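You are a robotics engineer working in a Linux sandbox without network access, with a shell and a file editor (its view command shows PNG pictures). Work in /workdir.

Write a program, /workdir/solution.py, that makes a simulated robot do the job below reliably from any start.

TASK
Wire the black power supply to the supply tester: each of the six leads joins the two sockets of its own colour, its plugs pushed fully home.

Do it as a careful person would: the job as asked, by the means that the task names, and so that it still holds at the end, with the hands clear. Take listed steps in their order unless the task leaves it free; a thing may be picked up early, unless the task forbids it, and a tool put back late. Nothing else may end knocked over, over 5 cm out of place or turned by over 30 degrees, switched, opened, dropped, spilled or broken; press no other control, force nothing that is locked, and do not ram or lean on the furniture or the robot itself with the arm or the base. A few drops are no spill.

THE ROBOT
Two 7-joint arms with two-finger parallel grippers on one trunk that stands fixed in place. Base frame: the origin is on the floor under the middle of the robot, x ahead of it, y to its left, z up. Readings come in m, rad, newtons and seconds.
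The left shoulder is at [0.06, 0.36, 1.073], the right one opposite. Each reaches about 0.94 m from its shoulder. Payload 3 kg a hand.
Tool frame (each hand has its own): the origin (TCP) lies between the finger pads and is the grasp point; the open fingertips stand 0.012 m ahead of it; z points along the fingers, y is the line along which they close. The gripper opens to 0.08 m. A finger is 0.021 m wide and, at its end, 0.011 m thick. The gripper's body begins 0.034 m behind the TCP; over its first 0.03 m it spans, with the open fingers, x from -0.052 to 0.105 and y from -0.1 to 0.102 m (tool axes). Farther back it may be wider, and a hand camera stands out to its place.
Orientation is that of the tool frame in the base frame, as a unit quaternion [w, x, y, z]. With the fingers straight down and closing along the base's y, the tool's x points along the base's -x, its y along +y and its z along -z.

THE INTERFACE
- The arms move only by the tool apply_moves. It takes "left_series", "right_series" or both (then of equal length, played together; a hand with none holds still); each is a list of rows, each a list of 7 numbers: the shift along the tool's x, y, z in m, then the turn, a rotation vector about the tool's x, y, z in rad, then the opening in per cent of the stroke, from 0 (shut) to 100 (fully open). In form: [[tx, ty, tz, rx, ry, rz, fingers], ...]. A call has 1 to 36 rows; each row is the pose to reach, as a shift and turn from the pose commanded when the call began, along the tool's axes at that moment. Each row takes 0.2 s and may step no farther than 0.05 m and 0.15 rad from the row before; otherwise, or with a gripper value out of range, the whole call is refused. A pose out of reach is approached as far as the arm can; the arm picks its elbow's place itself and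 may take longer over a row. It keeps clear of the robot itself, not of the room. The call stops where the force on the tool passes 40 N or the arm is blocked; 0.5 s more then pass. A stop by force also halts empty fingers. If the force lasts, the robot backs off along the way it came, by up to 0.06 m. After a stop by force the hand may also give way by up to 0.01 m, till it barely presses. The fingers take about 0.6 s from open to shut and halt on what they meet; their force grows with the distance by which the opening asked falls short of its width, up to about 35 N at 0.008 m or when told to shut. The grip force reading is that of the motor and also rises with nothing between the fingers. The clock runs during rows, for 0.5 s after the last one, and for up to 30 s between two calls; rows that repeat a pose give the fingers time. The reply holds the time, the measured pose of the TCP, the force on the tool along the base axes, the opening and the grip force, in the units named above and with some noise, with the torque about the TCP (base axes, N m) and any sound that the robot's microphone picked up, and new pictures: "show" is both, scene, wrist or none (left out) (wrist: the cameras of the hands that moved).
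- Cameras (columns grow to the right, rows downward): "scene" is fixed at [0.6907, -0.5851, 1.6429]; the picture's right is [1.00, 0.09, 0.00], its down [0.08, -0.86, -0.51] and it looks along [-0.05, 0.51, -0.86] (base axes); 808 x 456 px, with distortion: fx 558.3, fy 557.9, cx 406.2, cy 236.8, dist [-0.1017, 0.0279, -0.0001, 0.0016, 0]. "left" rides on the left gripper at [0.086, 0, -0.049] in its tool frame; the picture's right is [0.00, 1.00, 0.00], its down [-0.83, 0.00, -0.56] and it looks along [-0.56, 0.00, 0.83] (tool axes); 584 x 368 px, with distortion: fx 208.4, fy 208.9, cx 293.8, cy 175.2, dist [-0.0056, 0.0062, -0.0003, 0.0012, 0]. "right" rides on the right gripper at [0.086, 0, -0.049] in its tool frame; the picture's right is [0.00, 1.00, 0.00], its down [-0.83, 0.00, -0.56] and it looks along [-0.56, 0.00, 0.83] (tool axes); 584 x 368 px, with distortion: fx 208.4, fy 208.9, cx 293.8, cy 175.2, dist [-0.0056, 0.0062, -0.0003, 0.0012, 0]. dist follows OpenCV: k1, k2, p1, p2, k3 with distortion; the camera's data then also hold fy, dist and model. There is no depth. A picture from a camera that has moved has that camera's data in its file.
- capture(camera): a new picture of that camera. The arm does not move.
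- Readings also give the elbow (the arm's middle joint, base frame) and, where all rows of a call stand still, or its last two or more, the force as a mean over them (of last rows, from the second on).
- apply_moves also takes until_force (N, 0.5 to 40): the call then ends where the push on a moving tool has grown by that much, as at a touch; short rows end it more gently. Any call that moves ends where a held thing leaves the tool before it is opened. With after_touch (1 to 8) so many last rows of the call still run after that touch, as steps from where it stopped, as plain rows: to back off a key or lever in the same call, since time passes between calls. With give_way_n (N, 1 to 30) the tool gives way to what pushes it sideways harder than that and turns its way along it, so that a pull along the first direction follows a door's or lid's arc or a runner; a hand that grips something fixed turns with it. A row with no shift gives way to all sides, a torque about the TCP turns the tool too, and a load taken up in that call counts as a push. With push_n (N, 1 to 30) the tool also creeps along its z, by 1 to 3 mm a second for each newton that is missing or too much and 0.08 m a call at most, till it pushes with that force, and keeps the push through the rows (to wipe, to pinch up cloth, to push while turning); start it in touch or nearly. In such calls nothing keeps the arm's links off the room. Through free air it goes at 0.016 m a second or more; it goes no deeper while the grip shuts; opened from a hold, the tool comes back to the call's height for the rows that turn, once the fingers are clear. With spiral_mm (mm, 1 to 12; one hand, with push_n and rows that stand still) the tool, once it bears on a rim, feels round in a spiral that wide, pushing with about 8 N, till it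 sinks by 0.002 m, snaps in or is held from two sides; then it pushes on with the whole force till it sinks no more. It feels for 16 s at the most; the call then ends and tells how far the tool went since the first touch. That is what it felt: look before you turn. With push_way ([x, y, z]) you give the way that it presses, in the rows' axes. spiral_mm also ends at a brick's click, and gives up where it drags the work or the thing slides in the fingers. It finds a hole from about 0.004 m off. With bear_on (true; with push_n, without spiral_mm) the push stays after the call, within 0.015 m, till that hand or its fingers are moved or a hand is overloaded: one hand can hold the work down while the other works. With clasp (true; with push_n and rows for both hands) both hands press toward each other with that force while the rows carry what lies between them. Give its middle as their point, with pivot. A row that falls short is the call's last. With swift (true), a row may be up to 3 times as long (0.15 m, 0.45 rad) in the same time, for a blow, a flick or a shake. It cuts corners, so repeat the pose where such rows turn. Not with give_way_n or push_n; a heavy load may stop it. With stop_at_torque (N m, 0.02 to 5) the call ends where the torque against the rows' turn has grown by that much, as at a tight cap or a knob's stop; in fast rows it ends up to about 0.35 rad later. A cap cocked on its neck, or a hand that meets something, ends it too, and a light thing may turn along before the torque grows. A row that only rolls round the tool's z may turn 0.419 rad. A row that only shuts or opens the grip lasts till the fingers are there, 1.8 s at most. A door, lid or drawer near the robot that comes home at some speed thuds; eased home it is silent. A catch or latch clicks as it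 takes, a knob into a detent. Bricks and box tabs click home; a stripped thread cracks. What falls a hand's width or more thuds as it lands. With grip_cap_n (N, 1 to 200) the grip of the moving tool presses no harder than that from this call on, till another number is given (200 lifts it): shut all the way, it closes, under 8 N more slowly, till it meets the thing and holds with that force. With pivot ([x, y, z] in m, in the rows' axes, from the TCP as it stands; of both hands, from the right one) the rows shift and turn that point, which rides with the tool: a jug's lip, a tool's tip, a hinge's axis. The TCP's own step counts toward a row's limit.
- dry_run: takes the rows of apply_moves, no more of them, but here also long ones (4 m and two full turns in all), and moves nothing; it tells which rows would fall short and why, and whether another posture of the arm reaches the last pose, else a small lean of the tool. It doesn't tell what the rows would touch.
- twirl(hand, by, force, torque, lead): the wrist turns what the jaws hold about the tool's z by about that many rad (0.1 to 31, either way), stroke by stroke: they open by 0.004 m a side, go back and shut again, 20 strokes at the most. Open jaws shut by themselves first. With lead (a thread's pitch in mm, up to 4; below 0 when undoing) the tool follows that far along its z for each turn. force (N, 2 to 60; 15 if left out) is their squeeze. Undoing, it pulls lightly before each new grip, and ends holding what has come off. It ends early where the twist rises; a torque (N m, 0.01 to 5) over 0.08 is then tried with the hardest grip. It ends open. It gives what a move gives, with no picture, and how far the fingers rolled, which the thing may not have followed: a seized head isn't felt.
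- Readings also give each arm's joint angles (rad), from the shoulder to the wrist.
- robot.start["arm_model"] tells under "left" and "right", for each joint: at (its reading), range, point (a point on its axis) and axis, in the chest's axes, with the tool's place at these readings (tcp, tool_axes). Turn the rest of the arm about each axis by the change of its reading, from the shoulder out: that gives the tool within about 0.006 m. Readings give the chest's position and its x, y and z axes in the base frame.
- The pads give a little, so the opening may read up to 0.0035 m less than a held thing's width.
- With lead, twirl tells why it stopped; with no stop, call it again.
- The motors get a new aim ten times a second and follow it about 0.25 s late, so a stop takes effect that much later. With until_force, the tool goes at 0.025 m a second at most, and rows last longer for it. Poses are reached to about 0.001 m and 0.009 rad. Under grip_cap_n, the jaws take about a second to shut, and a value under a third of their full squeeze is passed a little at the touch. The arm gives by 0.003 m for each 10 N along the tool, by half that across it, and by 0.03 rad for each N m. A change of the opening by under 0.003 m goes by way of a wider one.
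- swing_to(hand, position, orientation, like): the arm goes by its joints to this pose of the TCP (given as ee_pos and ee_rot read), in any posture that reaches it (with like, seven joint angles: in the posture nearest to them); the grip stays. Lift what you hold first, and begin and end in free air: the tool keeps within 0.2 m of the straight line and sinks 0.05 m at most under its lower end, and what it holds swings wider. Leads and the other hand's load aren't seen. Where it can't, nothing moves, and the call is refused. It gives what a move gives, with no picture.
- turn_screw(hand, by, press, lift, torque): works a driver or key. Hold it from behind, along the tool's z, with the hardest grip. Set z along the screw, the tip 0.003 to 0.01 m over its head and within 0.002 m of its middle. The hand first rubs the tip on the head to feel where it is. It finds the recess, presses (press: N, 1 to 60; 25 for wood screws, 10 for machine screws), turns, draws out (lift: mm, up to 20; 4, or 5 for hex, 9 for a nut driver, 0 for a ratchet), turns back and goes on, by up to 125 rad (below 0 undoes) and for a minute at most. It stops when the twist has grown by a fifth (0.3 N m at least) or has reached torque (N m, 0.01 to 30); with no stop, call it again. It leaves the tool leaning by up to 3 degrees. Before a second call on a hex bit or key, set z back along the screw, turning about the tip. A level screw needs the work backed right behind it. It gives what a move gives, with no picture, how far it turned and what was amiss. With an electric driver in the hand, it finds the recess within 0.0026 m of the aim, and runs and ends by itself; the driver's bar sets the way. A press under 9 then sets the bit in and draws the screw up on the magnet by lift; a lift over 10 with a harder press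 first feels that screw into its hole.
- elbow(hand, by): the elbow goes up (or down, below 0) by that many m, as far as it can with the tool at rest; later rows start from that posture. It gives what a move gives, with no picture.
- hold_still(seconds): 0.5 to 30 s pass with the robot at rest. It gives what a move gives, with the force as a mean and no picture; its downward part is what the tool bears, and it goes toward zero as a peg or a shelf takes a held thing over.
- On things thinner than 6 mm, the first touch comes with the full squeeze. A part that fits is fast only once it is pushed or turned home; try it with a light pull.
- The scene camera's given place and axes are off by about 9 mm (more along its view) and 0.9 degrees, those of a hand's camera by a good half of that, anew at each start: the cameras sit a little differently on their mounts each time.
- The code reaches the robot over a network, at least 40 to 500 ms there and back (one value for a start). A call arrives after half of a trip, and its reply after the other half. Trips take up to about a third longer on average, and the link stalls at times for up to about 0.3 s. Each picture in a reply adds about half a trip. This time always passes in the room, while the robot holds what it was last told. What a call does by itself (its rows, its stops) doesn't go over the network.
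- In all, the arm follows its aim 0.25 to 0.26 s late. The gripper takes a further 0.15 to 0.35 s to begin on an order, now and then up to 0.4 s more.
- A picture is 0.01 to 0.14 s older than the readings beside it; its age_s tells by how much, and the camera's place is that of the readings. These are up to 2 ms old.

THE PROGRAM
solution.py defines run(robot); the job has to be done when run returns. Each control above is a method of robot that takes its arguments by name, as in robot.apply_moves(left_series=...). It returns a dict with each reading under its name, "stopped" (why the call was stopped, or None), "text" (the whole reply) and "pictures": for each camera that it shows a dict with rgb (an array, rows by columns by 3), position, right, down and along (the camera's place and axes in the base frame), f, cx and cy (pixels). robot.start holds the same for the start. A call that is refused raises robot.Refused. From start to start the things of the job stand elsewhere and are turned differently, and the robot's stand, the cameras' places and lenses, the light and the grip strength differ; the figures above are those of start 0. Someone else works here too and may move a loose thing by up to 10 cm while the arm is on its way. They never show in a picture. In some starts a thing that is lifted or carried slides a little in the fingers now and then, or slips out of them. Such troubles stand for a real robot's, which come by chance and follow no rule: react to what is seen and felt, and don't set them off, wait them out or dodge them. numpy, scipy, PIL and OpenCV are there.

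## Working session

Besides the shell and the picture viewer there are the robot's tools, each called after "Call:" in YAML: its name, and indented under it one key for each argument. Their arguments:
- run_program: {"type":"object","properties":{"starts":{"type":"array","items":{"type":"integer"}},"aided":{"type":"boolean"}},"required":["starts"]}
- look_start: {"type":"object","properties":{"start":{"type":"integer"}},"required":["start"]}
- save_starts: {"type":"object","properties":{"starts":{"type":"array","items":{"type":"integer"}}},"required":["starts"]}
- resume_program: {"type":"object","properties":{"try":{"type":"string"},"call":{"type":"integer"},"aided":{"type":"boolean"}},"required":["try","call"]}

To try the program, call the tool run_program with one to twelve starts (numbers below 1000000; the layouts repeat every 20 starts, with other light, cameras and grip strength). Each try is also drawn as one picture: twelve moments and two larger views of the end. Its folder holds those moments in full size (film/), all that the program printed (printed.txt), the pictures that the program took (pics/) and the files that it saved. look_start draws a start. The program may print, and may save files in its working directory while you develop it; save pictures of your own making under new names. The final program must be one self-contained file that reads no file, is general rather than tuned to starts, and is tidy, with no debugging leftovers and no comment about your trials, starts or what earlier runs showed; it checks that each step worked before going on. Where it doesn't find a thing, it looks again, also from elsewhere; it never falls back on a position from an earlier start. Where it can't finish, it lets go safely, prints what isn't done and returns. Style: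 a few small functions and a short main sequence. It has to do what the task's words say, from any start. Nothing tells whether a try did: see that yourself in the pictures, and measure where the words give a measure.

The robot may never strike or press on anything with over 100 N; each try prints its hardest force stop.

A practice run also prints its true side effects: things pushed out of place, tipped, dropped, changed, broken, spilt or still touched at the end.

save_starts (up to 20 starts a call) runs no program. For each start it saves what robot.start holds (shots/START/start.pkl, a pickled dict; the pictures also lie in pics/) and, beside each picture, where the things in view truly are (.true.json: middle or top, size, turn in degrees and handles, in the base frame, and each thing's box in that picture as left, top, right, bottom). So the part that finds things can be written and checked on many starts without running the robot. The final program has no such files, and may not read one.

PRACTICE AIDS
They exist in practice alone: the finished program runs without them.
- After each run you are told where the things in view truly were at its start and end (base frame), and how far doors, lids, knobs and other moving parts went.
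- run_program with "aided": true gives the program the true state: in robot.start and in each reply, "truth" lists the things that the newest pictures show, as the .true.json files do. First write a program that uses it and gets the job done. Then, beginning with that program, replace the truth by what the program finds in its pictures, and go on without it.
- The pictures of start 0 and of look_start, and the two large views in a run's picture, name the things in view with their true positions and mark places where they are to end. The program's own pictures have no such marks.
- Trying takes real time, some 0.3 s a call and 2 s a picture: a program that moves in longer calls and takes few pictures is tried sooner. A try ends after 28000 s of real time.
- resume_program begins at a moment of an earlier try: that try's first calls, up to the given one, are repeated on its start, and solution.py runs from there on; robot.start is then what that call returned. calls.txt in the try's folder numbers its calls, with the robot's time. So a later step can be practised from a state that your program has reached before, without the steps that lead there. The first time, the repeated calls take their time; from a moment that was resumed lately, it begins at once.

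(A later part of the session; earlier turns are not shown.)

```bash
cd /workdir; cat src/e_plug.py src/f_bench.py
```

```text
# ---------------------------------------------------------------- plugs

def plug_parts(colour):
    """Corners of a plug's body, nose, fan of wires and first stretch of cable."""
    half, nose, cable = WIDTH[colour] / 2, NOSE_HEIGHT[colour] / 2, (-0.0025, 0.0025)
    fan = grid((-BODY,), (0.003 - half, half - 0.003), (-nose / 2, nose / 2))
    return [grid((-BODY, 0), (-half, half), (-THICK / 2, THICK / 2)),
            grid((0, NOSE), (0.002 - half, half - 0.002), (-nose, nose)),
            np.r_[fan, grid((-BODY - FAN,), cable, cable)],
            grid((-BODY - FAN, -BODY - FAN - 0.014), cable, cable)]


def silhouette(view, colour, plug, parts=slice(None)):
    return paint(np.zeros(view.labels.shape, np.uint8),
                 [view.project(carry(plug, part)) for part in plug_parts(colour)[parts]]) > 0


class Matcher:
    """Compares the bench round a spot with a plug lying there at any heading, on a 1 mm grid."""

    SIZE, SLACK = 144, 24
    HEADINGS = np.radians(np.arange(0, 360, 5))

    def __init__(self, view, colour, spot):
        self.colour, self.spot = COLOURS.index(colour), spot
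        x, y = np.meshgrid(*[(np.arange(self.SIZE) - self.SIZE // 2) / 1000] * 2)
        self.pixels = view.project(spot + np.dstack([x, y, 0 * x]))
        eye, parts, templates = view.camera[:3, 3] - spot, plug_parts(colour), []
        blank = np.zeros(x.shape, np.uint8)
        for heading in self.HEADINGS:
            placed = level((0, 0, 0), heading) @ shift(BODY / 2)
            flat = [(eye[:2] + (p[:, :2] - eye[:2]) * eye[2] / (eye[2] - p[:, 2:])) * 1000 + self.SIZE // 2
                    for p in (carry(placed, part) for part in parts)]
            inside, nose, cable = (paint(blank.copy(), shapes) for shapes in (flat, flat[1:2], flat[3:]))
            surround = grown(inside, 3) & (inside == 0) & ~grown(cable, 4)
            inside += nose + cable
            templates.append((0.6 * inside / inside.sum(), 0.4 * surround / surround.sum()))
        self.spectra = np.conj(fft.rfft2(np.float32(templates)))

    def best(self, labels):
        """The score (1 is a perfect match) and the pose of the best match."""
        patch = sample(labels, self.pixels, HIDDEN)
        own = np.float32(patch == self.colour)
        evidence = fft.rfft2(np.float32([own - (patch == BARE), (patch != HIDDEN) - 2 * own]))
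        scores = fft.irfft2((self.spectra * evidence).sum(1))
        offsets = np.arange(-self.SLACK, self.SLACK + 1)
        scores = scores[:, offsets][:, :, offsets]
        k, row, column = np.unravel_index(np.argmax(scores), scores.shape)
        middle = self.spot + np.array([offsets[column], offsets[row], 0]) / 1000
        return scores.max(), level(middle, self.HEADINGS[k]) @ shift(BODY / 2)


def find_plugs(view, colour, height, ignore, count):
    """Up to count plugs of a colour that lie on the bench, as (score, pose), outside the ignored pixels."""
    labels = np.where(ignore, HIDDEN, view.labels).astype(np.int16)
    own = np.float32(labels == COLOURS.index(colour))
    size = view.scale((*view.camera[:2, 3], height)) * min(WIDTH[colour], 0.03)
    blobs = cv2.GaussianBlur(own, (0, 0), 0.3 * size)
    blobs -= 0.7 * cv2.GaussianBlur(np.float32(view.mask(colour)), (0, 0), 1.2 * size)
    matchers, found = [], []
    while len(matchers) < count + 3 and blobs.max() > 0.22:
        at = cv2.minMaxLoc(blobs)[3]
        cv2.circle(blobs, at, int(size), 0, -1)
        matchers.append(Matcher(view, colour, view.ground([at], height + THICK / 2)[0]))
    while matchers and len(found) < count:
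        score, plug = max((matcher.best(labels) for matcher in matchers), key=lambda match: match[0])
        if score < 0.5:
            break
        found.append((score, plug))
        labels[grown(silhouette(view, colour, plug), 1)] = HIDDEN
    return found


def plug_outline(view, colour, plug, others, reach):
    """The border of a plug's body and nose, where no other part of that colour adjoins it."""
    parts, points, outward = plug_parts(colour), [], []
    for k, corners in enumerate(parts[:2]):
        rest = others | silhouette(view, colour, plug, slice(1 - k, 2 - k)) | silhouette(view, colour, plug, slice(2, 4))
        hull = corners[cv2.convexHull(view.project(carry(plug, corners)).astype(np.float32), returnPoints=False)[:, 0]]
        for a, b in zip(hull, np.roll(hull, 1, 0)):
            length = np.linalg.norm(b - a)
            edge = a + np.arange(0.0012, length - 0.001, 0.0012)[:, None] * (b - a) / length
            across = normals(view, carry(plug, edge), plug[:3, :3] @ (b - a) / length, carry(plug, corners.mean(0)))
            clear = sample(rest.astype(np.uint8), view.project(carry(plug, edge)) + 2 * across) == 0
            points.append(edge[clear])
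            outward.append(across[clear])
    return Outline(view, colour, plug, np.concatenate(points), np.concatenate(outward), reach)


def fit_plug(view, colour, plug, spread, others=False, reaches=(5, 3, 2)):
    """A plug's pose refined on its border, and the share of the border that agrees."""
    step = np.zeros(6)
    for reach in reaches:
        outline = plug_outline(view, colour, nudged(plug, step), others, reach)
        if len(outline.points) < 12:
            return plug, 0.0
        step = fit(lambda s: outline.misfit(nudged(plug, s)), np.array(spread))
    return nudged(plug, step), (np.abs(outline.misfit(nudged(plug, step))) < 1).sum() / max(outline.seen, 25)


# ---------------------------------------------------------------- the bench

def box_mask(view, boxes):
    corners = grid((-0.5, 0.5), (-0.5, 0.5), (0, 1))
    shapes = [view.project(carry(foot, corners * size)) for foot, size in boxes]
    return grown(paint(np.zeros(view.labels.shape, np.uint8), shapes), 2)


class Bench:
    """What is known of the devices, the scrap tray and the plugs that are home."""

    SKIN = np.concatenate([grid(*(np.linspace(*ends, count) for ends, count in zip(box, counts)))
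                           for box, counts in zip(HAND, ((5, 21, 2), (4, 4, 2), (3, 4, 2)))])

    def __init__(self, tester):
        self.panels, self.filled, self.tray = dict(tester=tester), set(), []

    @property
    def frame(self):
        return self.panels["tester"]

    @property
    def height(self):
        return self.frame[2, 3]

    def local(self, matrix):
        return between(self.frame, matrix)

    def socket(self, device, colour):
        return self.panels[device] @ socket_on(device, colour)

    def missing(self, colour):
        return [device for device in DEVICES if (device, colour) not in self.filled]

    def seated(self, colour):
        return [self.socket(device, colour) for device in DEVICES if (device, colour) in self.filled]

    def cases(self):
        """The devices and the tray, each as the pose of its foot and its size."""
        sizes = [DEVICES[name]["size"] for name in self.panels]
        return [(panel @ shift(size[0] / 2), size) for panel, size in zip(self.panels.values(), sizes)] + self.tray

    def clearance(self, tool, opening):
        """How far the hand is from the cases, the seated plugs, the wall and the unseen back of the bench."""
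        points, boxes = carry(tool, np.concatenate([self.SKIN] + finger_parts(opening))), self.cases()
        for device, colour in self.filled:
            y, z = DEVICES[device]["sockets"][colour]
            boxes.append((self.panels[device] @ shift(-BODY / 2, y), (BODY, WIDTH[colour], z + THICK / 2)))
        x, y, _ = seen_from(self.frame, points).T
        gaps = [(np.abs(seen_from(foot, points)) - np.multiply(size, (0.5, 0.5, 1))).max(1).min() for foot, size in boxes]
        return min(*gaps, (np.where(y < -0.26, 0.04, WALL) - x).min())

    def track(self, view, device):
        """Follow a device that may have been pushed; tells whether the picture shows its panel."""
        panel, count = fit_panel(view, device, self.panels[device], self.filled)
        if count < 30:
            guess, score = search_panel(view, device, self.height)
            if score > 0.45:
                panel, count = max((panel, count), fit_panel(view, device, guess, self.filled), key=lambda match: match[1])
        note("track", device, count, vector_of(between(self.panels[device], panel))[[0, 1, 5]])
        if count >= 16:
            self.panels[device] = panel
        return count >= 16

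    def find_tray(self, view):
        """The tray is the one red thing that is far broader than a plug."""
        radius = 0.022 * view.scale(self.frame[:3, 3])
        broad = grown(~grown(~grown(view.mask("red"), 3), radius + 3), radius) & view.over_mat(0.05)
        spots = carry(self.frame, grid(np.arange(-0.3, 0.1, 0.004), np.arange(-0.5, 0.5, 0.004), (0,)))
        hits = [sample(broad.astype(np.uint8), view.project(spots + (0, 0, z))) > 0 for z in (0.005, TRAY_HEIGHT)]
        if np.all(hits, 0).sum() > 100:
            middle, size, turn = cv2.minAreaRect(np.float32(spots[np.all(hits, 0), :2]))
            if not self.tray or np.prod(size) > 0.8 * np.prod(self.tray[0][1][:2]):
                self.tray = [(level((*middle, self.height), np.radians(turn)), (*np.add(size, 0.008), TRAY_HEIGHT))]

    def evidence(self, view):
        """A picture's labels, HIDDEN wherever they tell nothing of the leads."""
        faces = [(panel, np.multiply(DEVICES[name]["size"], (0, 0.98, 0.8))) for name, panel in self.panels.items()]
        vague = (view.labels == BARE) & (grown(view.labels >= 0, 1) | box_mask(view, self.cases()))
        vague |= view.mask("white") & ~view.over_mat(0) & ~box_mask(view, faces)
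        vague |= view.mask("red") & grown(box_mask(view, self.tray), 4)
        return np.where(vague, HIDDEN, view.labels).astype(np.int16)

    def loose_plugs(self, view, colour):
        """The plugs of a colour that a picture shows lying on the bench."""
        ignore = box_mask(view, self.cases()) | ~view.over_mat(0.0 if colour == "white" else 0.03)
        for socket in self.seated(colour):
            ignore |= grown(silhouette(view, colour, socket, slice(0, 3)), 2)
        found, plugs = find_plugs(view, colour, self.height, ignore, len(self.missing(colour))), []
        for k, (score, plug) in enumerate(found):
            twin = silhouette(view, colour, found[1 - k][1]) if len(found) > 1 else False
            plug, share = fit_plug(view, colour, plug, (0.003, 0.003, 0.0005, 0.03, 0.05, 0.1), twin)
            note("plug", colour, score, share, vector_of(self.local(plug)), truth_error(colour, plug))
            if score + share > 1.05:
                plugs.append(level((*plug[:2, 3], self.height + THICK / 2), heading_of(plug)))
        return plugs

    def check_seated(self, views):
        """Strike off every plug whose place before its socket most pictures show to be bare."""
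        for device, colour in sorted(self.filled):
            top = grid(np.linspace(0.003 - BODY, -0.008, 5), np.linspace(-0.3, 0.3, 5) * WIDTH[colour], (THICK / 2,))
            top = carry(self.socket(device, colour), top)
            labels = np.array([sample(view.labels, view.project(top), HIDDEN) for view in views])
            if (labels == BARE).sum() > max(len(top), (labels == COLOURS.index(colour)).sum()):
                print(f"The {colour} plug has come out of the {device}.")
                note("GONE", device, colour)
                self.filled.remove((device, colour))


# ---------------------------------------------------------------- the leads in space

End = collections.namedtuple("End", "colour device plug trail")  # plug is None unless it is seen lying flat


def pressed(tool, points, box):
    """How far a box of the hand, coming straight down to the tool's pose, would push each point down."""
    depths = (np.transpose(box)[:, None] - seen_from(tool, points)) / (1e-9 - tool[2, :3])
    enter, leave = depths.min(0).max(1), depths.max(0).min(1)
    return np.where(leave > enter, leave, 0.0)


class Scene:
    """The leads as coloured points, carved out of several pictures, and the extent of the mat."""

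    CELL, SHAPE, CORNER = 0.002, (250, 420), (-0.36, -0.42)

    def __init__(self, bench, views):
        self.bench, self.views, self.corner = bench, views, bench.frame @ shift(*self.CORNER)
        mat = (self.layer([np.int16(view.mat) for view in views], 0) > 0).sum(0) >= 3
        mat = grown(paint(np.zeros(self.SHAPE, np.uint8), [np.argwhere(~grown(~mat, 4))[:, ::-1]]), 4)
        self.inland = cv2.distanceTransform(np.uint8(mat), cv2.DIST_L2, 3) * self.CELL
        self.left_edge = np.flatnonzero(mat.any(0)).max() + 8
        images = [bench.evidence(view) for view in views]
        self.floor = self.layer(images, THICK / 2)[..., :self.left_edge]
        self.hull, colours = self.carve(images)
        best = self.likeliest(self.hull, colours, images)
        self.points, self.colours = self.hull[best], colours[best]
        self.solid = self.bulky()

    def carve(self, images):
        """All points outside the devices that enough pictures show in one colour, and those colours."""
        found = []
        for z in np.arange(0, 0.12, self.CELL):
            votes = self.layer(images, z)[..., :self.left_edge]
            cells = np.argwhere((votes >= 0).sum(0) >= 3)
            votes = votes[:, cells[:, 0], cells[:, 1]]
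            counts = (votes == np.arange(len(COLOURS))[:, None, None]).sum(1)
            keep = counts.max(0) >= 3 + (votes == BARE).sum(0)
            found.append(np.c_[cells * self.CELL, np.full(len(cells), z), counts.argmax(0)][keep])
        found = np.concatenate(found)
        points = carry(self.corner, found[:, :3])
        solid = np.any([(np.abs(seen_from(foot, points)) < np.multiply(size, (0.5, 0.5, 1)) + (0.008, 0.006, 0)).all(1)
                        for foot, size in self.bench.cases()[:len(DEVICES)]], 0)
        return points[~solid], found[~solid, 3].astype(int)

    def likeliest(self, points, colours, images):
        """Which points are, in two pictures at least, the best explanation of their pixel."""
        spots, score = [view.project(points) for view in self.views], 0
        for view, image, pixels in zip(self.views, images, spots):
            unknown = 0.5 * (~grown(image == BARE, 1) | (view.labels == HIDDEN))
            cores = np.float32([np.where(image == k, 1.0, unknown) for k in range(len(COLOURS))])
            cores = ndimage.gaussian_filter(cores, (0, 1.2, 1.2))
            score += ndimage.map_coordinates(cores, (colours, *pixels.T[::-1]), order=1, cval=0.5) / len(images)
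        score -= 5 * np.abs(points[:, 2] - self.bench.height - 0.008)
        wins = 0
        for image, pixels in zip(images, spots):
            at = tuple(np.clip(np.rint(pixels).astype(int), 0, np.array(image.shape[::-1]) - 1).T[::-1])
            own, best = image[at] == colours, np.zeros(image.shape, np.float32)
            np.maximum.at(best, at, score * own)
            wins += own & (score > cv2.dilate(best, np.ones((2, 2)))[at] - 0.01)
        return wins >= 2

    def layer(self, images, z):
        return np.array([view.rectified(image, self.corner @ shift(z=z), self.CELL, self.SHAPE)
                         for view, image in zip(self.views, images)])

    def cells(self, points):
        """The rows and columns of the cells under points."""
        cells = np.rint(seen_from(self.corner, points)[..., :2] / self.CELL).astype(int)
        return tuple(np.clip(cells[..., k], 0, self.SHAPE[k] - 1) for k in (0, 1))

    def relief(self, points):
        """A map of how high the given points stand over the bench; below 0 where there are none."""
        heights = np.full(self.SHAPE, -1, np.float32)
        np.maximum.at(heights, self.cells(points), points[:, 2] - self.bench.height)
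        return cv2.dilate(heights, np.ones((3, 3)))

    def own(self, colour):
        return self.colours == COLOURS.index(colour)

    def whereabouts(self, colour):
        """Roughly how far left of the tester's middle a lead lies, even if only one picture shows it."""
        rows, columns = np.nonzero((self.floor == COLOURS.index(colour)).any(0))
        columns = columns[rows * self.CELL + self.CORNER[0] < -0.02]
        return np.median(columns) * self.CELL + self.CORNER[1] if len(columns) > 50 else 0.0

    def plugs(self, colour):
        """The plugs of a colour that lie flat on the bench."""
        points, plugs = self.points[self.own(colour)], []
        body = grid(np.linspace(0.002 - BODY, -0.002, 6), np.linspace(-0.4, 0.4, 5) * WIDTH[colour], (-0.004, 0, 0.004))
        for view in sorted(self.views, key=lambda view: distance(view.camera, pose(points.mean(0)))):
            for plug in self.bench.loose_plugs(view, colour):
                solid = (cKDTree(self.hull).query(carry(plug, body))[0] < 0.002).mean()
                note("  solid", solid)
                if solid > 0.75 and all(distance(plug, other) > 0.012 for other in plugs) and len(self.trace(colour, plug)) > 9:
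                    plugs.append(plug)
            if len(plugs) >= len(self.bench.missing(colour)):
                break
        return plugs[:len(self.bench.missing(colour))]

    def trace(self, colour, start):
        """Points STEP apart along a lead, from the nose of a plug for as far as it can be followed."""
        points = self.points[self.own(colour)]
        trail = list(carry(start, grid(NOSE - np.arange(0, PLUG, STEP), (0,), (0,))))
        tree, spot, way = cKDTree(points), trail[-1], -start[:3, 0]
        bends = grid(*[np.linspace(-0.8, 0.8, 9)] * 3)
        while len(trail) * STEP < LEAD:
            ways = way + bends - np.outer(bends @ way, way)
            ways /= np.linalg.norm(ways, axis=1, keepdims=True)
            gaps = tree.query(spot + np.arange(0.006, 0.03, 0.005)[:, None, None] * ways, distance_upper_bound=0.01)[0]
            evidence = np.exp(-(gaps / 0.003) ** 2).mean(0) - 0.5 * (1 - ways @ way)
            if evidence.max() < 0.15:
                break
            way = ways[np.argmax(evidence)]
            spot = spot + STEP * way
            offsets = points[tree.query_ball_point(spot, 0.006)] - spot
            if len(offsets):
                spot = spot + (offsets - np.outer(offsets @ way, way)).mean(0)
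            trail.append(spot)
        return np.array(trail)

    def ends(self, colour):
        """The loose ends of a lead, each with the device that is on its side."""
        bench, points = self.bench, self.points[self.own(colour)]
        if len(points) < 100:
            raise Setback(f"the {colour} lead is nowhere to be seen")
        plugs, missing = self.plugs(colour), bench.missing(colour)
        ends = [(plug, self.trace(colour, plug)) for plug in plugs]
        if len(plugs) < len(missing):
            starts = plugs + bench.seated(colour)
            trails = [self.trace(colour, start) for start in starts]
            trails = [np.pad(trail, ((0, int(LEAD / STEP) + 1 - len(trail)), (0, 0)), "edge") for trail in trails]
            if not starts:
                bend = points[np.argsort(seen_from(self.corner, points)[:, 0])[:60]].mean(0)
                starts = [level(bend, heading_of(self.corner) + turn) @ shift(PLUG - NOSE) for turn in (-1.9, 1.9)]
                trails = [self.trace(colour, start)[int(PLUG / STEP):] for start in starts]
            ends += [(None, trail[::-1]) for trail in trails]
        ahead = sum(trail[0] - trail[min(20, len(trail) - 1)] for _, trail in ends) + 0.02 * bench.frame[:3, 0]
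        ends.sort(key=lambda end: np.cross(end[1][:14].mean(0), ahead)[2])
        return [End(colour, device, *end) for device, end in zip(missing, ends)]

    def covered(self, end):
        """For each point of a loose end, whether another lead passes over it."""
        above = self.relief(self.points[~self.own(end.colour)])[self.cells(end.trail)]
        return above > end.trail[:, 2] - self.bench.height + 0.005

    def bulky(self):
        """Which points belong to something broader than a cable."""
        bulky = np.zeros(len(self.points), bool)
        for own in map(self.own, COLOURS):
            broad = grown(~grown(self.relief(self.points[own]) < 0.007, 3), 4)
            bulky[own] = broad[self.cells(self.points[own])]
        return bulky

    def leeway(self, tool, chosen):
        """How far to either side of the tool's middle the fingers can come down before they meet the chosen points."""
        points = self.points[chosen & (np.abs(self.points[:, :2] - tool[:2, 3]).max(1) < 0.08)]
        met = pressed(tool, points, ((-0.012, 0.012), (-0.06, 0.06), (-0.034, FINGER_TIP + 0.006))) > 0
        sides = seen_from(tool, points[met])[:, 1]
        return np.array([np.sort(np.r_[side[side > 0], [0.06] * 4])[3] for side in (sides, -sides)])

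    def crushes(self, tool, wanted):
        """Whether the palm would press a cable further down than it can give."""
        near = np.abs(self.points[:, :2] - tool[:2, 3]).max(1) < 0.12
        points = self.points[near & ~wanted & (self.points[:, 2] > self.bench.height + 0.008)]
        x, _, z = seen_from(self.bench.frame, points).T
        give = np.clip(z - 0.014, 0.003, np.clip(-0.4 * x - 0.012, 0.006, 0.025))
        return ((np.max([pressed(tool, points, box) for box in HAND], 0) > give) & (x < -0.03)).sum() > 6
```

```bash
cd /workdir; cat src/g_crew.py src/h_grasp.py
```

```text
# ---------------------------------------------------------------- two arms at one bench

class Crew:
    """Both arms; one works over the bench while the other waits by its shoulder."""

    LOOKOUTS = ((0.45, 0.0, 0.0), (0.45, -0.3, 1.2), (0.45, -0.3, -1.2), (0.35, -0.1, 2.4))
    SIGHTS = ((-0.16, 0.05, 0.13, -22, 45), (-0.16, -0.05, 0.13, 22, 45), (-0.15, 0.0, 0.10, 0, 55),
              (-0.21, 0.05, 0.16, 0, 40), (-0.17, 0.0, 0.22, 0, 25))

    def __init__(self, robot):
        self.arms = [Arm(robot, side) for side in ("left", "right")]
        self.active = None
        pictures = robot.start["pictures"]
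        views = [View(pictures[arm.side], arm.mount, arm.pose) for arm in self.arms[::-1]]
        self.bench = Bench(self.find_tester(views + [View(pictures["scene"])]))

    def find_tester(self, views):
        """A first idea of where the tester stands, from the given pictures or else from further ones."""
        arm = self.arms[1]
        more = (arm.look(level((x, y, 1.2), turn) @ pose(turn=(0, np.pi, 0))) for x, y, turn in self.LOOKOUTS)
        for view in itertools.chain(views, more):
            panel, score = search_panel(view, "tester", BENCH_HEIGHT)
            if score > 0.7:
                return panel
        raise Setback("the tester is nowhere to be seen")

    def aloft(self, tool):
        """The tool drawn up and away from the wall, where the arm can swing."""
        back = min(0.0, -0.12 - self.bench.local(tool)[0, 3])
        return pose(back * self.bench.frame[:3, 0]) @ raised(tool, self.bench.height + 0.22)

    def route(self, start, goal):
        if distance(start, goal) < 0.001:
            return [goal]
        return [raised(tool, self.bench.height + SAFE) for tool in (start, goal)] + [goal]

    def plan(self, poses, arms=None):
        """The arm that best follows a chain of poses, and the posture it must swing to first, if any."""
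        options = []
        for arm in sorted(arms or self.arms, key=lambda arm: arm is not self.active):
            entry = self.aloft(poses[0])
            starts, room = (part[0] for part in arm.chain.postures(entry[None]))
            joints, least = arm.chain.follow(starts, [entry, poses[0]])
            ways = list(zip(starts, joints, np.minimum(room, least), [0.1 * (arm is self.active)] * len(starts)))
            if arm is self.active:
                joints, least = arm.chain.follow(arm.reading("joint angles")[None], [arm.aim] + self.route(arm.aim, poses[0]))
                ways.append((None, joints[0], least[0], 0.2))
            ways = [way for way in ways if way[2] > 0.02]
            ahead = arm.chain.follow(np.array([way[1] for way in ways]), poses)[1] if ways else []
            options += [(min(room, least, 0.3) + bonus, arm, start)
                        for (start, _, room, bonus), least in zip(ways, ahead) if least > 0.02]
            if options and max(option[0] for option in options) > 0.3:
                break
        return max(options, key=lambda option: option[0])[1:] if options else None

    def reachable(self, tools):
        """For each pose, whether some arm reaches it with room to spare."""
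        if not tools:
            return []
        return np.max([arm.chain.postures(np.array(tools))[1].max(1) for arm in self.arms], 0) > 0.08

    def withdraw(self):
        """Lift the working hand clear of the leads."""
        if self.active:
            self.active.move(raised(self.active.aim, self.bench.height + SAFE))
            self.active.opening = 0.08

    def park(self, arm):
        postures = np.array([[turn, -0.8, 0, 2.35, 0, 1.55, -0.8] for turn in np.arange(-0.6, 1.3, 0.1)])
        tips, tools = arm.chain.forward(postures)[:2]
        k = np.argmax(carry(np.linalg.inv(self.bench.frame), tips)[:, 0] < -0.04)
        arm.move(raised(arm.aim, self.bench.height + SAFE), self.aloft(arm.aim))
        arm.swing(pose(tips[k], Rotation.from_matrix(tools[k]).as_rotvec()), postures[k])

    def travel(self, arm, start, goal):
        """Take an arm to a goal, by way of a swing to the start posture if there is one."""
        if arm is not self.active:
            self.park(self.arms[arm is self.arms[0]])
            self.active = arm
        if start is not None:
            arm.move(raised(arm.aim, self.bench.height + SAFE), self.aloft(arm.aim))
            arm.swing(self.aloft(goal), start)
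        arm.go(*self.route(arm.aim, goal))
        note("travel", arm.side, start is not None, distance(arm.pose, goal), arm.reading("joint angles").round(1))
        if distance(arm.pose, goal) > 0.01:
            raise Setback(f"the {arm.side} arm fell short of its goal")

    def approach(self, poses):
        """Bring a suitable arm, its camera measured, to the first pose of a chain; None if none can follow it."""
        plan = self.plan(poses)
        if plan and not plan[0].calibrated:
            self.calibrate(plan[0])
            plan = self.plan(poses)
        if plan:
            self.travel(*plan, poses[0])
            return plan[0]

    def calibrate(self, arm):
        """Look at the panels from several sides to learn how the hand's camera sits."""
        bench, views = self.bench, []
        middle = np.clip(bench.local(pose(arm.chain.points[0]))[1, 3] - 0.45, 0.07, 0.17)
        for x, y, z, turn, tilt in self.SIGHTS:
            goal = bench.frame @ level((x, middle + y, z), np.radians(turn)) @ lean(tilt)
            plan = self.plan([goal], [arm])
            if plan:
                self.travel(*plan, goal)
                views.append(arm.look())
        if len(views) < 2:
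            raise Setback(f"the {arm.side} arm cannot get a look at the panels")
        for device in DEVICES:
            panel, score = max((search_panel(view, device, bench.height) for view in views), key=lambda match: match[1])
            if score > 0.7 or device not in bench.panels and score > 0.4:
                bench.panels[device] = panel
        if len(bench.panels) < len(DEVICES):
            raise Setback("the supply is nowhere to be seen")
        panels, error = fit_mount(views, bench.panels, bench.filled, not any(a.calibrated for a in self.arms))
        note("mount", arm.side, len(views), arm.mount, error, [vector_of(p)[[0, 1, 2, 5]].round(4) for p in panels.values()])
        if error > 0.34:
            arm.mount[:] = 0
            raise Setback(f"the {arm.side} camera's pictures of the panels do not agree")
        bench.panels, arm.calibrated = panels, True


# ---------------------------------------------------------------- grasps

def grip_on(tilt):
    """The tool in the frame of the plug that it holds."""
    return shift(-0.0165, 0, 0.008) @ lean(tilt)


def sighting_pose(bench, socket):
    """Where the camera sees both a socket and the plug in the hand."""
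    return raised(socket @ shift(-0.12) @ lean(32), bench.height + CARRY)


def carry_route(bench, end, plug, tilt):
    """The poses that the tool goes through from above a plug to its socket."""
    tool, socket = plug @ grip_on(tilt), bench.socket(end.device, end.colour)
    above = raised(tool, bench.height + CARRY)
    return [above, tool, above, sighting_pose(bench, socket), socket @ grip_on(tilt)]


def straddle(leeway, width, most):
    """The sideways shift and the opening that put each finger midway between a thing and its neighbour."""
    play = np.clip((leeway - width / 2 - FINGER_ROOM) / 2, 0.002, most)
    return shift(y=(play[0] - play[1]) / 2), width + play.sum()


def plug_grips(scene, end):
    """The ways (tilt, sideways shift, opening) to take a plug where it lies; a finger may land on a cable."""
    if end.plug is None or scene.covered(end)[:9].any():
        return []
    half, grips = WIDTH[end.colour] / 2, []
    x, y, _ = seen_from(end.plug, scene.points).T
    wanted = scene.own(end.colour) & (np.abs(y) < half + 0.004) & (-0.07 < x) & (x < NOSE + 0.005)
    for tilt in (30, 35, 40):
        tool = end.plug @ grip_on(tilt)
        leeway = scene.leeway(tool, ~wanted)
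        aside, opening = straddle(leeway, 2 * half, 0.006)
        room = leeway.min() > half + 0.005 and scene.leeway(tool, ~wanted & scene.solid).min() > half + FINGER_ROOM
        note("  grips", end.device, tilt, leeway - half, room, scene.crushes(tool, wanted), scene.bench.clearance(tool @ aside, opening))
        if room and scene.bench.clearance(tool @ aside, opening) > 0.002 and not scene.crushes(tool, wanted):
            grips.append((tilt, aside, opening))
    return grips


def pinch_on(bench, spot, tilt):
    """The tool with a spot of cable between its fingertips, as deep as the bench allows."""
    tool = spot @ lean(tilt) @ shift(0.0002 * tilt, 0, -0.004)
    return shift(z=max(0.0, -0.0015 - tip_height(bench, tool))) @ tool


def tip_height(bench, tool):
    return carry(tool, (-FINGER_HALF, 0, FINGER_TIP))[2] - bench.height


def cable_holds(scene, end, k):
    """Ways to pinch a cable at its k-th point, as (cost, tool, opening), the most natural first."""
    bench, way = scene.bench, end.trail[k - 2] - end.trail[k + 2]
    wanted = scene.own(end.colour) & (cKDTree(end.trail[k - 3:k + 5]).query(scene.points, distance_upper_bound=0.007)[0] < 1)
    if np.linalg.norm(way[:2]) < 2.5 * STEP or wanted.sum() < 10:
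        return
    for turn, tilt, flip in itertools.product((0, -25, 25), (12, 24, 0, 36), (0, 180)):
        tool = pinch_on(bench, level(end.trail[k], np.arctan2(way[1], way[0]) + np.radians(flip + turn)), tilt)
        askew, width = abs(heading_of(bench.local(tool))), CABLE[end.colour] + 0.0003 * abs(turn)
        leeway = scene.leeway(tool, ~wanted) if askew < 2.0 else np.zeros(2)
        aside, opening = straddle(leeway, width, 0.008)
        spare = leeway.min() - width / 2 - FINGER_ROOM
        aloft = (end.trail[k, 2] > bench.height + 0.006 and leeway.min() > width / 2 + 0.004
                 and scene.leeway(tool, ~wanted & scene.solid).min() > width / 2 + FINGER_ROOM)
        if (spare > 0.001 or aloft) and bench.clearance(tool @ aside, opening) > 0.003 and not scene.crushes(tool, wanted):
            yield 0.0006 * abs(turn) + 0.01 * askew + 4 * max(0.0, 0.01 - spare), tool @ aside, opening


def chord(trail, k):
    """A level pose on a cable's k-th point that heads for its plug."""
    way = trail[1] - trail[k]
    return level(trail[k], np.arctan2(way[1], way[0]))


def tethers(bench, end, k):
    """Where a lead is held fast, and how far from there its k-th point can safely go."""
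    return [(carry(socket, (-0.06, 0, 0)), LEAD - k * STEP - 0.085) for socket in bench.seated(end.colour)]


def strain(trail, k, hands, ways):
    """How much it goes against a cable's nature to end up with its k-th point at hands, the plug along ways."""
    if k <= SHORT:
        tail = trail[min(k + 14, len(trail) - 1)]
        slack = np.linalg.norm(hands - tail, axis=1)
        return np.maximum(0, np.linalg.norm(trail[k] - tail) - slack) + 0.06 * (1 - ((hands - tail) * ways).sum(1) / slack)
    drag = (trail[k] - hands)[:, :2] @ (1, 1j)
    before = np.angle(chord(trail, k)[:2, 0] @ (1, 1j) / drag)
    after = 2 * np.arctan(np.tan(before / 2) * np.exp(-np.abs(drag) / (0.6 * k * STEP)))
    error = np.abs(np.angle(ways[:, :2] @ (1, 1j) / drag * np.exp(-1j * after)))
    return k * STEP * error + np.abs(drag) * np.maximum(0, np.abs(before) - 1.7)


def resting_places(scene, end, k, tried):
    """Free places on the mat to take a plug to by its cable's k-th point, as (cost, pose), the best first."""
    bench, half = scene.bench, WIDTH[end.colour] / 2
    moving = scene.own(end.colour) & (cKDTree(end.trail[:2 * k + 4]).query(scene.points)[0] < half + 0.005)
    room = cv2.distanceTransform(np.uint8(scene.relief(scene.points[~moving]) < 0), cv2.DIST_L2, 3) * scene.CELL - half
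    x, y, turn = grid(np.arange(-0.24, -0.06, 0.012), np.arange(-0.3, 0.34, 0.012), np.radians(np.arange(-100, 101, 10))).T
    spots = carry(bench.frame, np.c_[x, y, 0 * x + THICK / 2])
    ways = np.c_[np.cos(turn), np.sin(turn), 0 * x] @ bench.frame[:3, :3].T
    hands, away = spots + (NOSE - k * STEP) * ways, np.linalg.norm(spots - end.trail[1], axis=1)
    margin = np.minimum(*(room[scene.cells(spots - back * ways)] for back in (0.005, 0.028))) - 0.08 * (k - 7) * STEP
    cost = 6 * np.maximum(0, 0.026 - margin) + 1.5 * np.maximum(0, 0.045 - margin) + 0.4 * away + 0.025 * turn ** 2
    cost += strain(end.trail, k, hands, ways)
    for other in tried:
        cost += 0.05 * (np.linalg.norm(spots - other[:3, 3], axis=1) < 0.03)
    inland = np.minimum(scene.inland[scene.cells(spots)] - half - 0.02, scene.inland[scene.cells(hands)] - 0.01)
    cost += 2 * np.maximum(0, 0.04 - inland)
    usable = (away > 0.02) & (inland > 0.015)
    for anchor, tether in tethers(bench, end, k):
        usable &= np.linalg.norm(hands - anchor, axis=1) < tether - 0.01
    order = np.flatnonzero(usable)[np.argsort(cost[usable])][:300]
    places = ((cost[n], level(spots[n], heading_of(bench.frame) + turn[n])) for n in order)
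    return (option for option in places if bench.clearance(option[1] @ grip_on(30), 2 * half + 0.014) > 0.012)


def haul_route(scene, end, k, tool, place):
    """Poses that take a plug to a place by its cable: lifted if held short, else dragged along the mat."""
    bench, spot, own = scene.bench, chord(end.trail, k), scene.own(end.colour)
    last = place @ shift(NOSE - k * STEP) @ between(spot, tool)
    last = shift(z=0.003 - tip_height(bench, last)) @ last
    drawn, lifts = shift(z=0.005) @ tool, (0.02, 0.04)
    if k <= SHORT:
        caught = np.flatnonzero((scene.covered(end) | (seen_from(bench.frame, end.trail)[:, 0] > -0.015))[:k])
        drawn = pose(-STEP * (caught.max(initial=-2) + 2) * spot[:3, 0]) @ drawn
        fence = cv2.dilate(scene.relief(scene.points[~own]), np.ones((9, 9)))
        fence = fence[scene.cells(np.linspace(carry(drawn, between(tool, pose(end.trail[2]))[:3, 3]), place[:3, 3], 40))].max()
        lifts = [lift for lift in (0.02, 0.04, 0.06, 0.09) if lift > fence + 0.01]
    for lift in lifts:
        route = [drawn] + [shift(z=max(0.0, lift - tip_height(bench, point))) @ point for point in (drawn, last)]
        slack = all(np.linalg.norm(point[:3, 3] - anchor) < tether for anchor, tether in tethers(bench, end, k) for point in route)
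        sweep = path(route[1], route[2], 0.02, 0.3) + [shift(z=0.01) @ last]
        if slack and all(bench.clearance(point, 0.016) > 0.004 and scene.leeway(point, ~own).min() > FINGER_THICK
                         and not scene.crushes(point, own) for point in sweep):
            return route + [last]


def haul_options(scene, end, both, tried):
    """Holds on a cable, each with a place for its plug, the most promising first; both: the twin is to come too."""
    options, cover = [], np.cumsum(scene.covered(end))
    for k in (k for k in (*range(7, SHORT + 1), *range(SHORT + 2, 42, 2)) if k + 2 < len(end.trail)):
        holds = sorted(itertools.islice(cable_holds(scene, end, k), 4), key=lambda hold: hold[0])
        toll = 0.002 * k + 0.06 * (k > SHORT) + 0.003 * cover[k] * (k <= SHORT) + 0.15 * both * (abs(k * STEP - LEAD / 2) > 0.045)
        toll += 0.08 * sum(np.linalg.norm(end.trail[k] - other[:3, 3]) < 0.012 for other in tried)
        places = list(itertools.islice(resting_places(scene, end, k, tried), 0, 60, 4)) if holds else []
        options += [(toll + hold[0] + cost, k, *hold[1:], place) for hold in holds for cost, place in places]
    return sorted(options, key=lambda option: option[0])
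```

```bash
cd /workdir; cat src/i_steps.py
```

```text
# ---------------------------------------------------------------- steps

def survey(crew, middle):
    """Look at the bench from all round a spot on it, and bring what is known up to date."""
    bench = crew.bench
    for y, size in sorted(grid(np.arange(-0.1, 0.21, 0.05), (1, 0.7)), key=lambda tour: abs(tour[0] - middle) - 0.2 * tour[1]):
        poses = [bench.frame @ shift(x, y + size * side, 0.2) @ lean(30) for x, side in TOUR]
        arm = crew.approach(poses)
        if arm:
            break
    else:
        raise Setback("no arm can look over the bench")
    views = [arm.look(goal) for goal in poses]
    note("SURVEY", middle, y, size, arm.side)
    for view in views[2:4]:
        bench.find_tray(view)
    for device in DEVICES:
        bench.track(views[1], device)
    bench.check_seated(views)
    return Scene(bench, views)


def pinch(arm, tool, opening, tolerance):
    """Lower the fingers to within a tolerance of a grasp and shut them; returns the width."""
    arm.opening = opening
    over = shift(z=0.022) @ tool
    arm.go(raised(over, arm.aim[2, 3]), rest=1)
    arm.go(over, until_force=5)
    arm.settle(over)
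    goal = shift(z=-0.022) @ arm.aim
    free = arm.move(goal, stride=0.003, until_force=7)
    short = arm.pose[2, 3] - tool[2, 3]
    note("pinch", opening, free, vector_of(between(tool, arm.pose))[:3], arm.pose[2, 3], arm.reading("ft_force"))
    if short > tolerance:
        raise Setback("the fingers came down on something")
    if not free:
        arm.go(shift(z=max(0.0, short - 0.002)) @ goal)
    return arm.grip(0)


def release(arm, margin, *way_out):
    arm.grip(float(arm.reading("width")) + 2 * margin)
    arm.move(*way_out)
    arm.opening = 0.08


def lay_down(arm, bench, tool):
    """Lower what the fingers hold to a pose of the tool, as far as it goes freely, and let go."""
    if not arm.move(tool, until_force=4):
        arm.move(shift(z=tool[2, 3] - arm.aim[2, 3]) @ arm.aim, until_force=4)
    release(arm, 0.005, raised(arm.aim, bench.height + SAFE))


def haul_plans(crew, scene, end, both, tried):
    """The hauls that an arm can do, and after which an arm can carry the plug to its socket."""
    options = haul_options(scene, end, both, tried)[:400]
    for first in range(0, len(options), 40):
        batch = options[first:first + 40]
        reached = np.reshape(crew.reachable([point for option in batch for point in (option[2], option[4] @ grip_on(30))]), (-1, 2))
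        for cost, k, tool, opening, place in itertools.compress(batch, reached.all(1)):
            route = haul_route(scene, end, k, tool, place)
            if route and crew.plan(carry_route(crew.bench, end, place, 30)):
                note("  plan", cost, k)
                yield k, tool, opening, place, route


def haul(crew, scene, end, both, tried):
    """Move a plug that cannot be picked up where it lies, by its cable; tells whether there was a way."""
    bench = crew.bench
    for k, tool, opening, place, route in itertools.islice(haul_plans(crew, scene, end, both, tried), 25):
        arm = crew.approach([raised(tool, bench.height + CARRY), tool] + route)
        if arm:
            break
    else:
        return False
    note("HAUL", end.colour, end.device, both, k, vector_of(bench.local(tool @ lean(0)))[[0, 1, 2, 5]].round(3), "to", vector_of(bench.local(place))[[0, 1, 5]].round(3), "pull", distance(tool, route[0]), "lift", tip_height(bench, route[2]))
    tried += [pose(end.trail[k]), shift(z=0.006) @ place]
    view = arm.look()
    if sample(np.uint8(grown(view.mask(end.colour), 4)), view.project(end.trail[k - 1:k + 2])).sum() < 2:
        raise Setback(f"the {end.colour} cable is no longer where it was")
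    width = pinch(arm, tool, opening, 0.007)
    note("  width", width)
    if not 0.001 < width < 0.0075:
        release(arm, 0.005, raised(arm.aim, bench.height + SAFE))
        raise Setback(f"the fingers missed the {end.colour} cable")
    free = arm.move(*route[:-1], until_force=4)
    note("  hauled", free, arm.reading("ft_force"), arm.reading("width"))
    lay_down(arm, bench, route[-1] if free else shift(z=route[-1][2, 3] - arm.aim[2, 3]) @ arm.aim)
    return True


def pick(crew, end, grips):
    """Take hold of a plug, if it lies free; returns the arm and the plug's pose in its hand."""
    bench, colour = crew.bench, end.colour
    for tilt, aside, opening in grips:
        arm = crew.approach(carry_route(bench, end, end.plug, tilt))
        if arm:
            break
    else:
        return None
    note("PICK", colour, end.device, vector_of(bench.local(end.plug))[[0, 1, 5]], tilt, opening)
    plug = min(bench.loose_plugs(arm.look(), colour), key=lambda other: distance(other, end.plug), default=None)
    if plug is None or distance(plug, end.plug) > 0.007 or abs(heading_of(between(end.plug, plug))) > 0.25:
        raise Setback(f"the {colour} plug is not where it was")
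    width = pinch(arm, plug @ grip_on(tilt) @ aside, opening, 0.008)
    note("  width", width, WIDTH[colour])
    if not -0.003 < width - WIDTH[colour] < 0.0005:
        release(arm, 0.003, raised(arm.aim, bench.height + SAFE))
        raise Setback(f"the fingers closed to {width:.4f} m on the {colour} plug")
    held = between(arm.pose, plug)
    return arm, shift(held[0, 3], 0, held[2, 3]) @ np.linalg.inv(lean(tilt))


def check_hold(view, colour, held, tolerance):
    """The plug's pose in the hand; the picture overrules the grasp where they differ by over the tolerance."""
    if abs(view.width - WIDTH[colour]) > 0.004:
        raise Setback(f"the {colour} plug slipped out of the fingers")
    plug, share = fit_plug(view, colour, view.tool @ held, (0.003, 0.001, 0.003, 0.01, 0.08, 0.02), reaches=(12, 6, 3, 2))
    change = vector_of(between(view.tool @ held, plug))
    note("hold", share, (change[:3] * 1000).round(1), np.degrees(change[3:]).round(1), truth_error(colour, view.tool @ held))
    if share < 0.5:
        raise Setback(f"the {colour} plug sits askew in the fingers")
    slide = change[:3] * (1, 0, 1) + (0, 0, 0.0015)
    return held @ pose(slide) if np.linalg.norm(slide) > tolerance else held


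def push(arm, socket, force, **search):
    """Push along a socket's axis; tells whether the latch snapped."""
    arm.move(arm.aim, rest=3, push_n=force, push_way=(socket[:3, 0] @ arm.aim[:3, :3]).tolist(), **search)
    return "snap" in str(arm.reply.get("heard"))


def push_home(arm, socket, held, search, force):
    """Set the plug before its socket, feel for the opening and push; tells whether it latched."""
    ready = socket @ shift(-NOSE - 0.004) @ np.linalg.inv(held)
    over = pose(-0.004 * socket[:3, 0]) @ ready
    arm.go(raised(over, arm.aim[2, 3]), over, until_force=6)
    arm.go(ready)
    arm.settle(ready)
    note("ready", vector_of(between(socket, arm.pose @ held)), arm.reading("ft_force"))
    latched = push(arm, socket, force, spiral_mm=search)
    note("pushed", latched, vector_of(between(socket, arm.pose @ held)), arm.reading("ft_force"))
    if not latched and between(socket, arm.pose @ held)[0, 3] > -NOSE / 2:
        arm.move(pose(0.011 * socket[:3, 0]) @ arm.aim, rest=1)
        latched = "snap" in str(arm.reply.get("heard"))
        note("pushed", latched, vector_of(between(socket, arm.pose @ held)), arm.reading("ft_force"), "again")
        arm.move(pose(-0.002 * socket[:3, 0]) @ arm.pose)
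    return latched


def plug_in(arm, bench, end, held):
    """Carry a held plug to its socket, push it home and let go."""
    colour, device = end.colour, end.device
    for tolerance, search in ((0.004, 4), (0.002, 6)):
        sighting = sighting_pose(bench, bench.socket(device, colour))
        view = arm.look(raised(arm.aim, bench.height + CARRY), sighting, until_force=5)
        note("sight", arm.reading("ft_force"), arm.reading("width"))
        held = check_hold(view, colour, held, tolerance)
        if not bench.track(view, device):
            raise Setback(f"the {device}'s sockets cannot be made out")
        socket = bench.socket(device, colour)
        if push_home(arm, socket, held, search, 24 if colour == "white" else 18):
            bench.panels[device] = bench.panels[device] @ shift(between(socket, arm.pose @ held)[0, 3])
            bench.filled.add((device, colour))
            return release(arm, 0.003, raised(pose(-0.008 * socket[:3, 0]) @ arm.aim, bench.height + SAFE))
        arm.go(pose(-0.025 * socket[:3, 0]) @ arm.aim, stride=0.013)
    raise Setback(f"the {colour} plug does not latch in the {device}")


def put_back(arm, bench, end, held):
    """Return a plug to where it was picked up."""
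    if arm.reading("width") < WIDTH[end.colour] - 0.004:
        return release(arm, 0.005, raised(arm.aim, bench.height + SAFE))
    tool = shift(z=0.001) @ end.plug @ np.linalg.inv(held)
    arm.move(*(raised(point, bench.height + CARRY) for point in (arm.aim, tool)), until_force=6)
    lay_down(arm, bench, tool)


def connect(crew, end, grips, tried):
    """Pick up a plug and plug it in; tells whether an arm could reach it."""
    tried.append(end.plug)
    grasp = pick(crew, end, grips)
    if grasp:
        try:
            plug_in(grasp[0], crew.bench, end, grasp[1])
        except Setback:
            put_back(grasp[0], crew.bench, end, grasp[1])
            raise
    return bool(grasp)


def spread(bench, end):
    """By how much plugging in this end opens the lead's loop; closing it would shove the other end about."""
    gain = between(chord(end.trail, min(20, len(end.trail) - 1)), bench.socket(end.device, end.colour))[1, 3]
    return gain if end.device == "supply" else -gain


def advance(crew, scene, colour, tried):
    """Plug in one end of a lead, or else bring one to where it can be picked up."""
    ends = sorted(scene.ends(colour), key=lambda end: -spread(crew.bench, end))
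    note("ENDS", colour, [(end.device, end.plug is not None, seen_from(crew.bench.frame, end.trail[0])[:2].round(3).tolist(), "".join(".#"[int(c)] for c in scene.covered(end)[:32])) for end in ends])
    grips = [plug_grips(scene, end) for end in ends]
    buried = [end for end, ways in zip(ends, grips) if not ways and scene.covered(end)[:24].any()]
    if len(ends) == 2 and any(haul(crew, scene, end, len(buried) == 2, tried) for end in buried):
        return
    for end, ways in zip(ends, grips):
        tries = sum(distance(end.plug, other) < 0.005 for other in tried) if ways else 2
        if tries < 2 and connect(crew, end, ways[tries:] + ways[:tries], tried):
            return
    if not any(haul(crew, scene, end, False, tried) for end in ends):
        raise Setback(f"the {colour} lead offers no hold")


def next_lead(bench, attempts):
    """The lead to work on: the supply's lower row first, and within a row another one after many attempts."""
    open_leads = [colour for colour in COLOURS if bench.missing(colour) and attempts[colour] < 24]
    return min(open_leads, key=lambda colour: (DEVICES["supply"]["sockets"][colour][1], attempts[colour] // 8), default=None)


def wire(crew):
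    """Look, act and look again until every plug is home or has had its share of attempts."""
    bench, attempts, tried = crew.bench, collections.Counter(), collections.defaultdict(list)
    middle, setbacks = 0.25, 0
    while setbacks < 16:
        try:
            scene = survey(crew, 0.6 * middle + 0.08 * np.sin(2 * setbacks))
            colour = next_lead(bench, attempts)
            if colour is None:
                return
            attempts[colour] += 1
            middle = scene.whereabouts(colour)
            advance(crew, scene, colour, tried[colour])
            middle, setbacks = scene.whereabouts(next_lead(bench, attempts) or colour), 0
        except Setback as setback:
            note("SETBACK", setback)
            print(f"Trying again: {setback}.")
            setbacks += 1
            crew.withdraw()


def run(robot):
    try:
        crew = Crew(robot)
    except Setback as setback:
        return print(f"Nothing is wired: {setback}.")
    wire(crew)
    crew.withdraw()
    note("DONE", len(crew.bench.filled), [(colour, crew.bench.missing(colour)) for colour in COLOURS if crew.bench.missing(colour)])
    for colour in COLOURS:
        for device in crew.bench.missing(colour):
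            print(f"Not done: the {colour} lead is not plugged into the {device}.")
```

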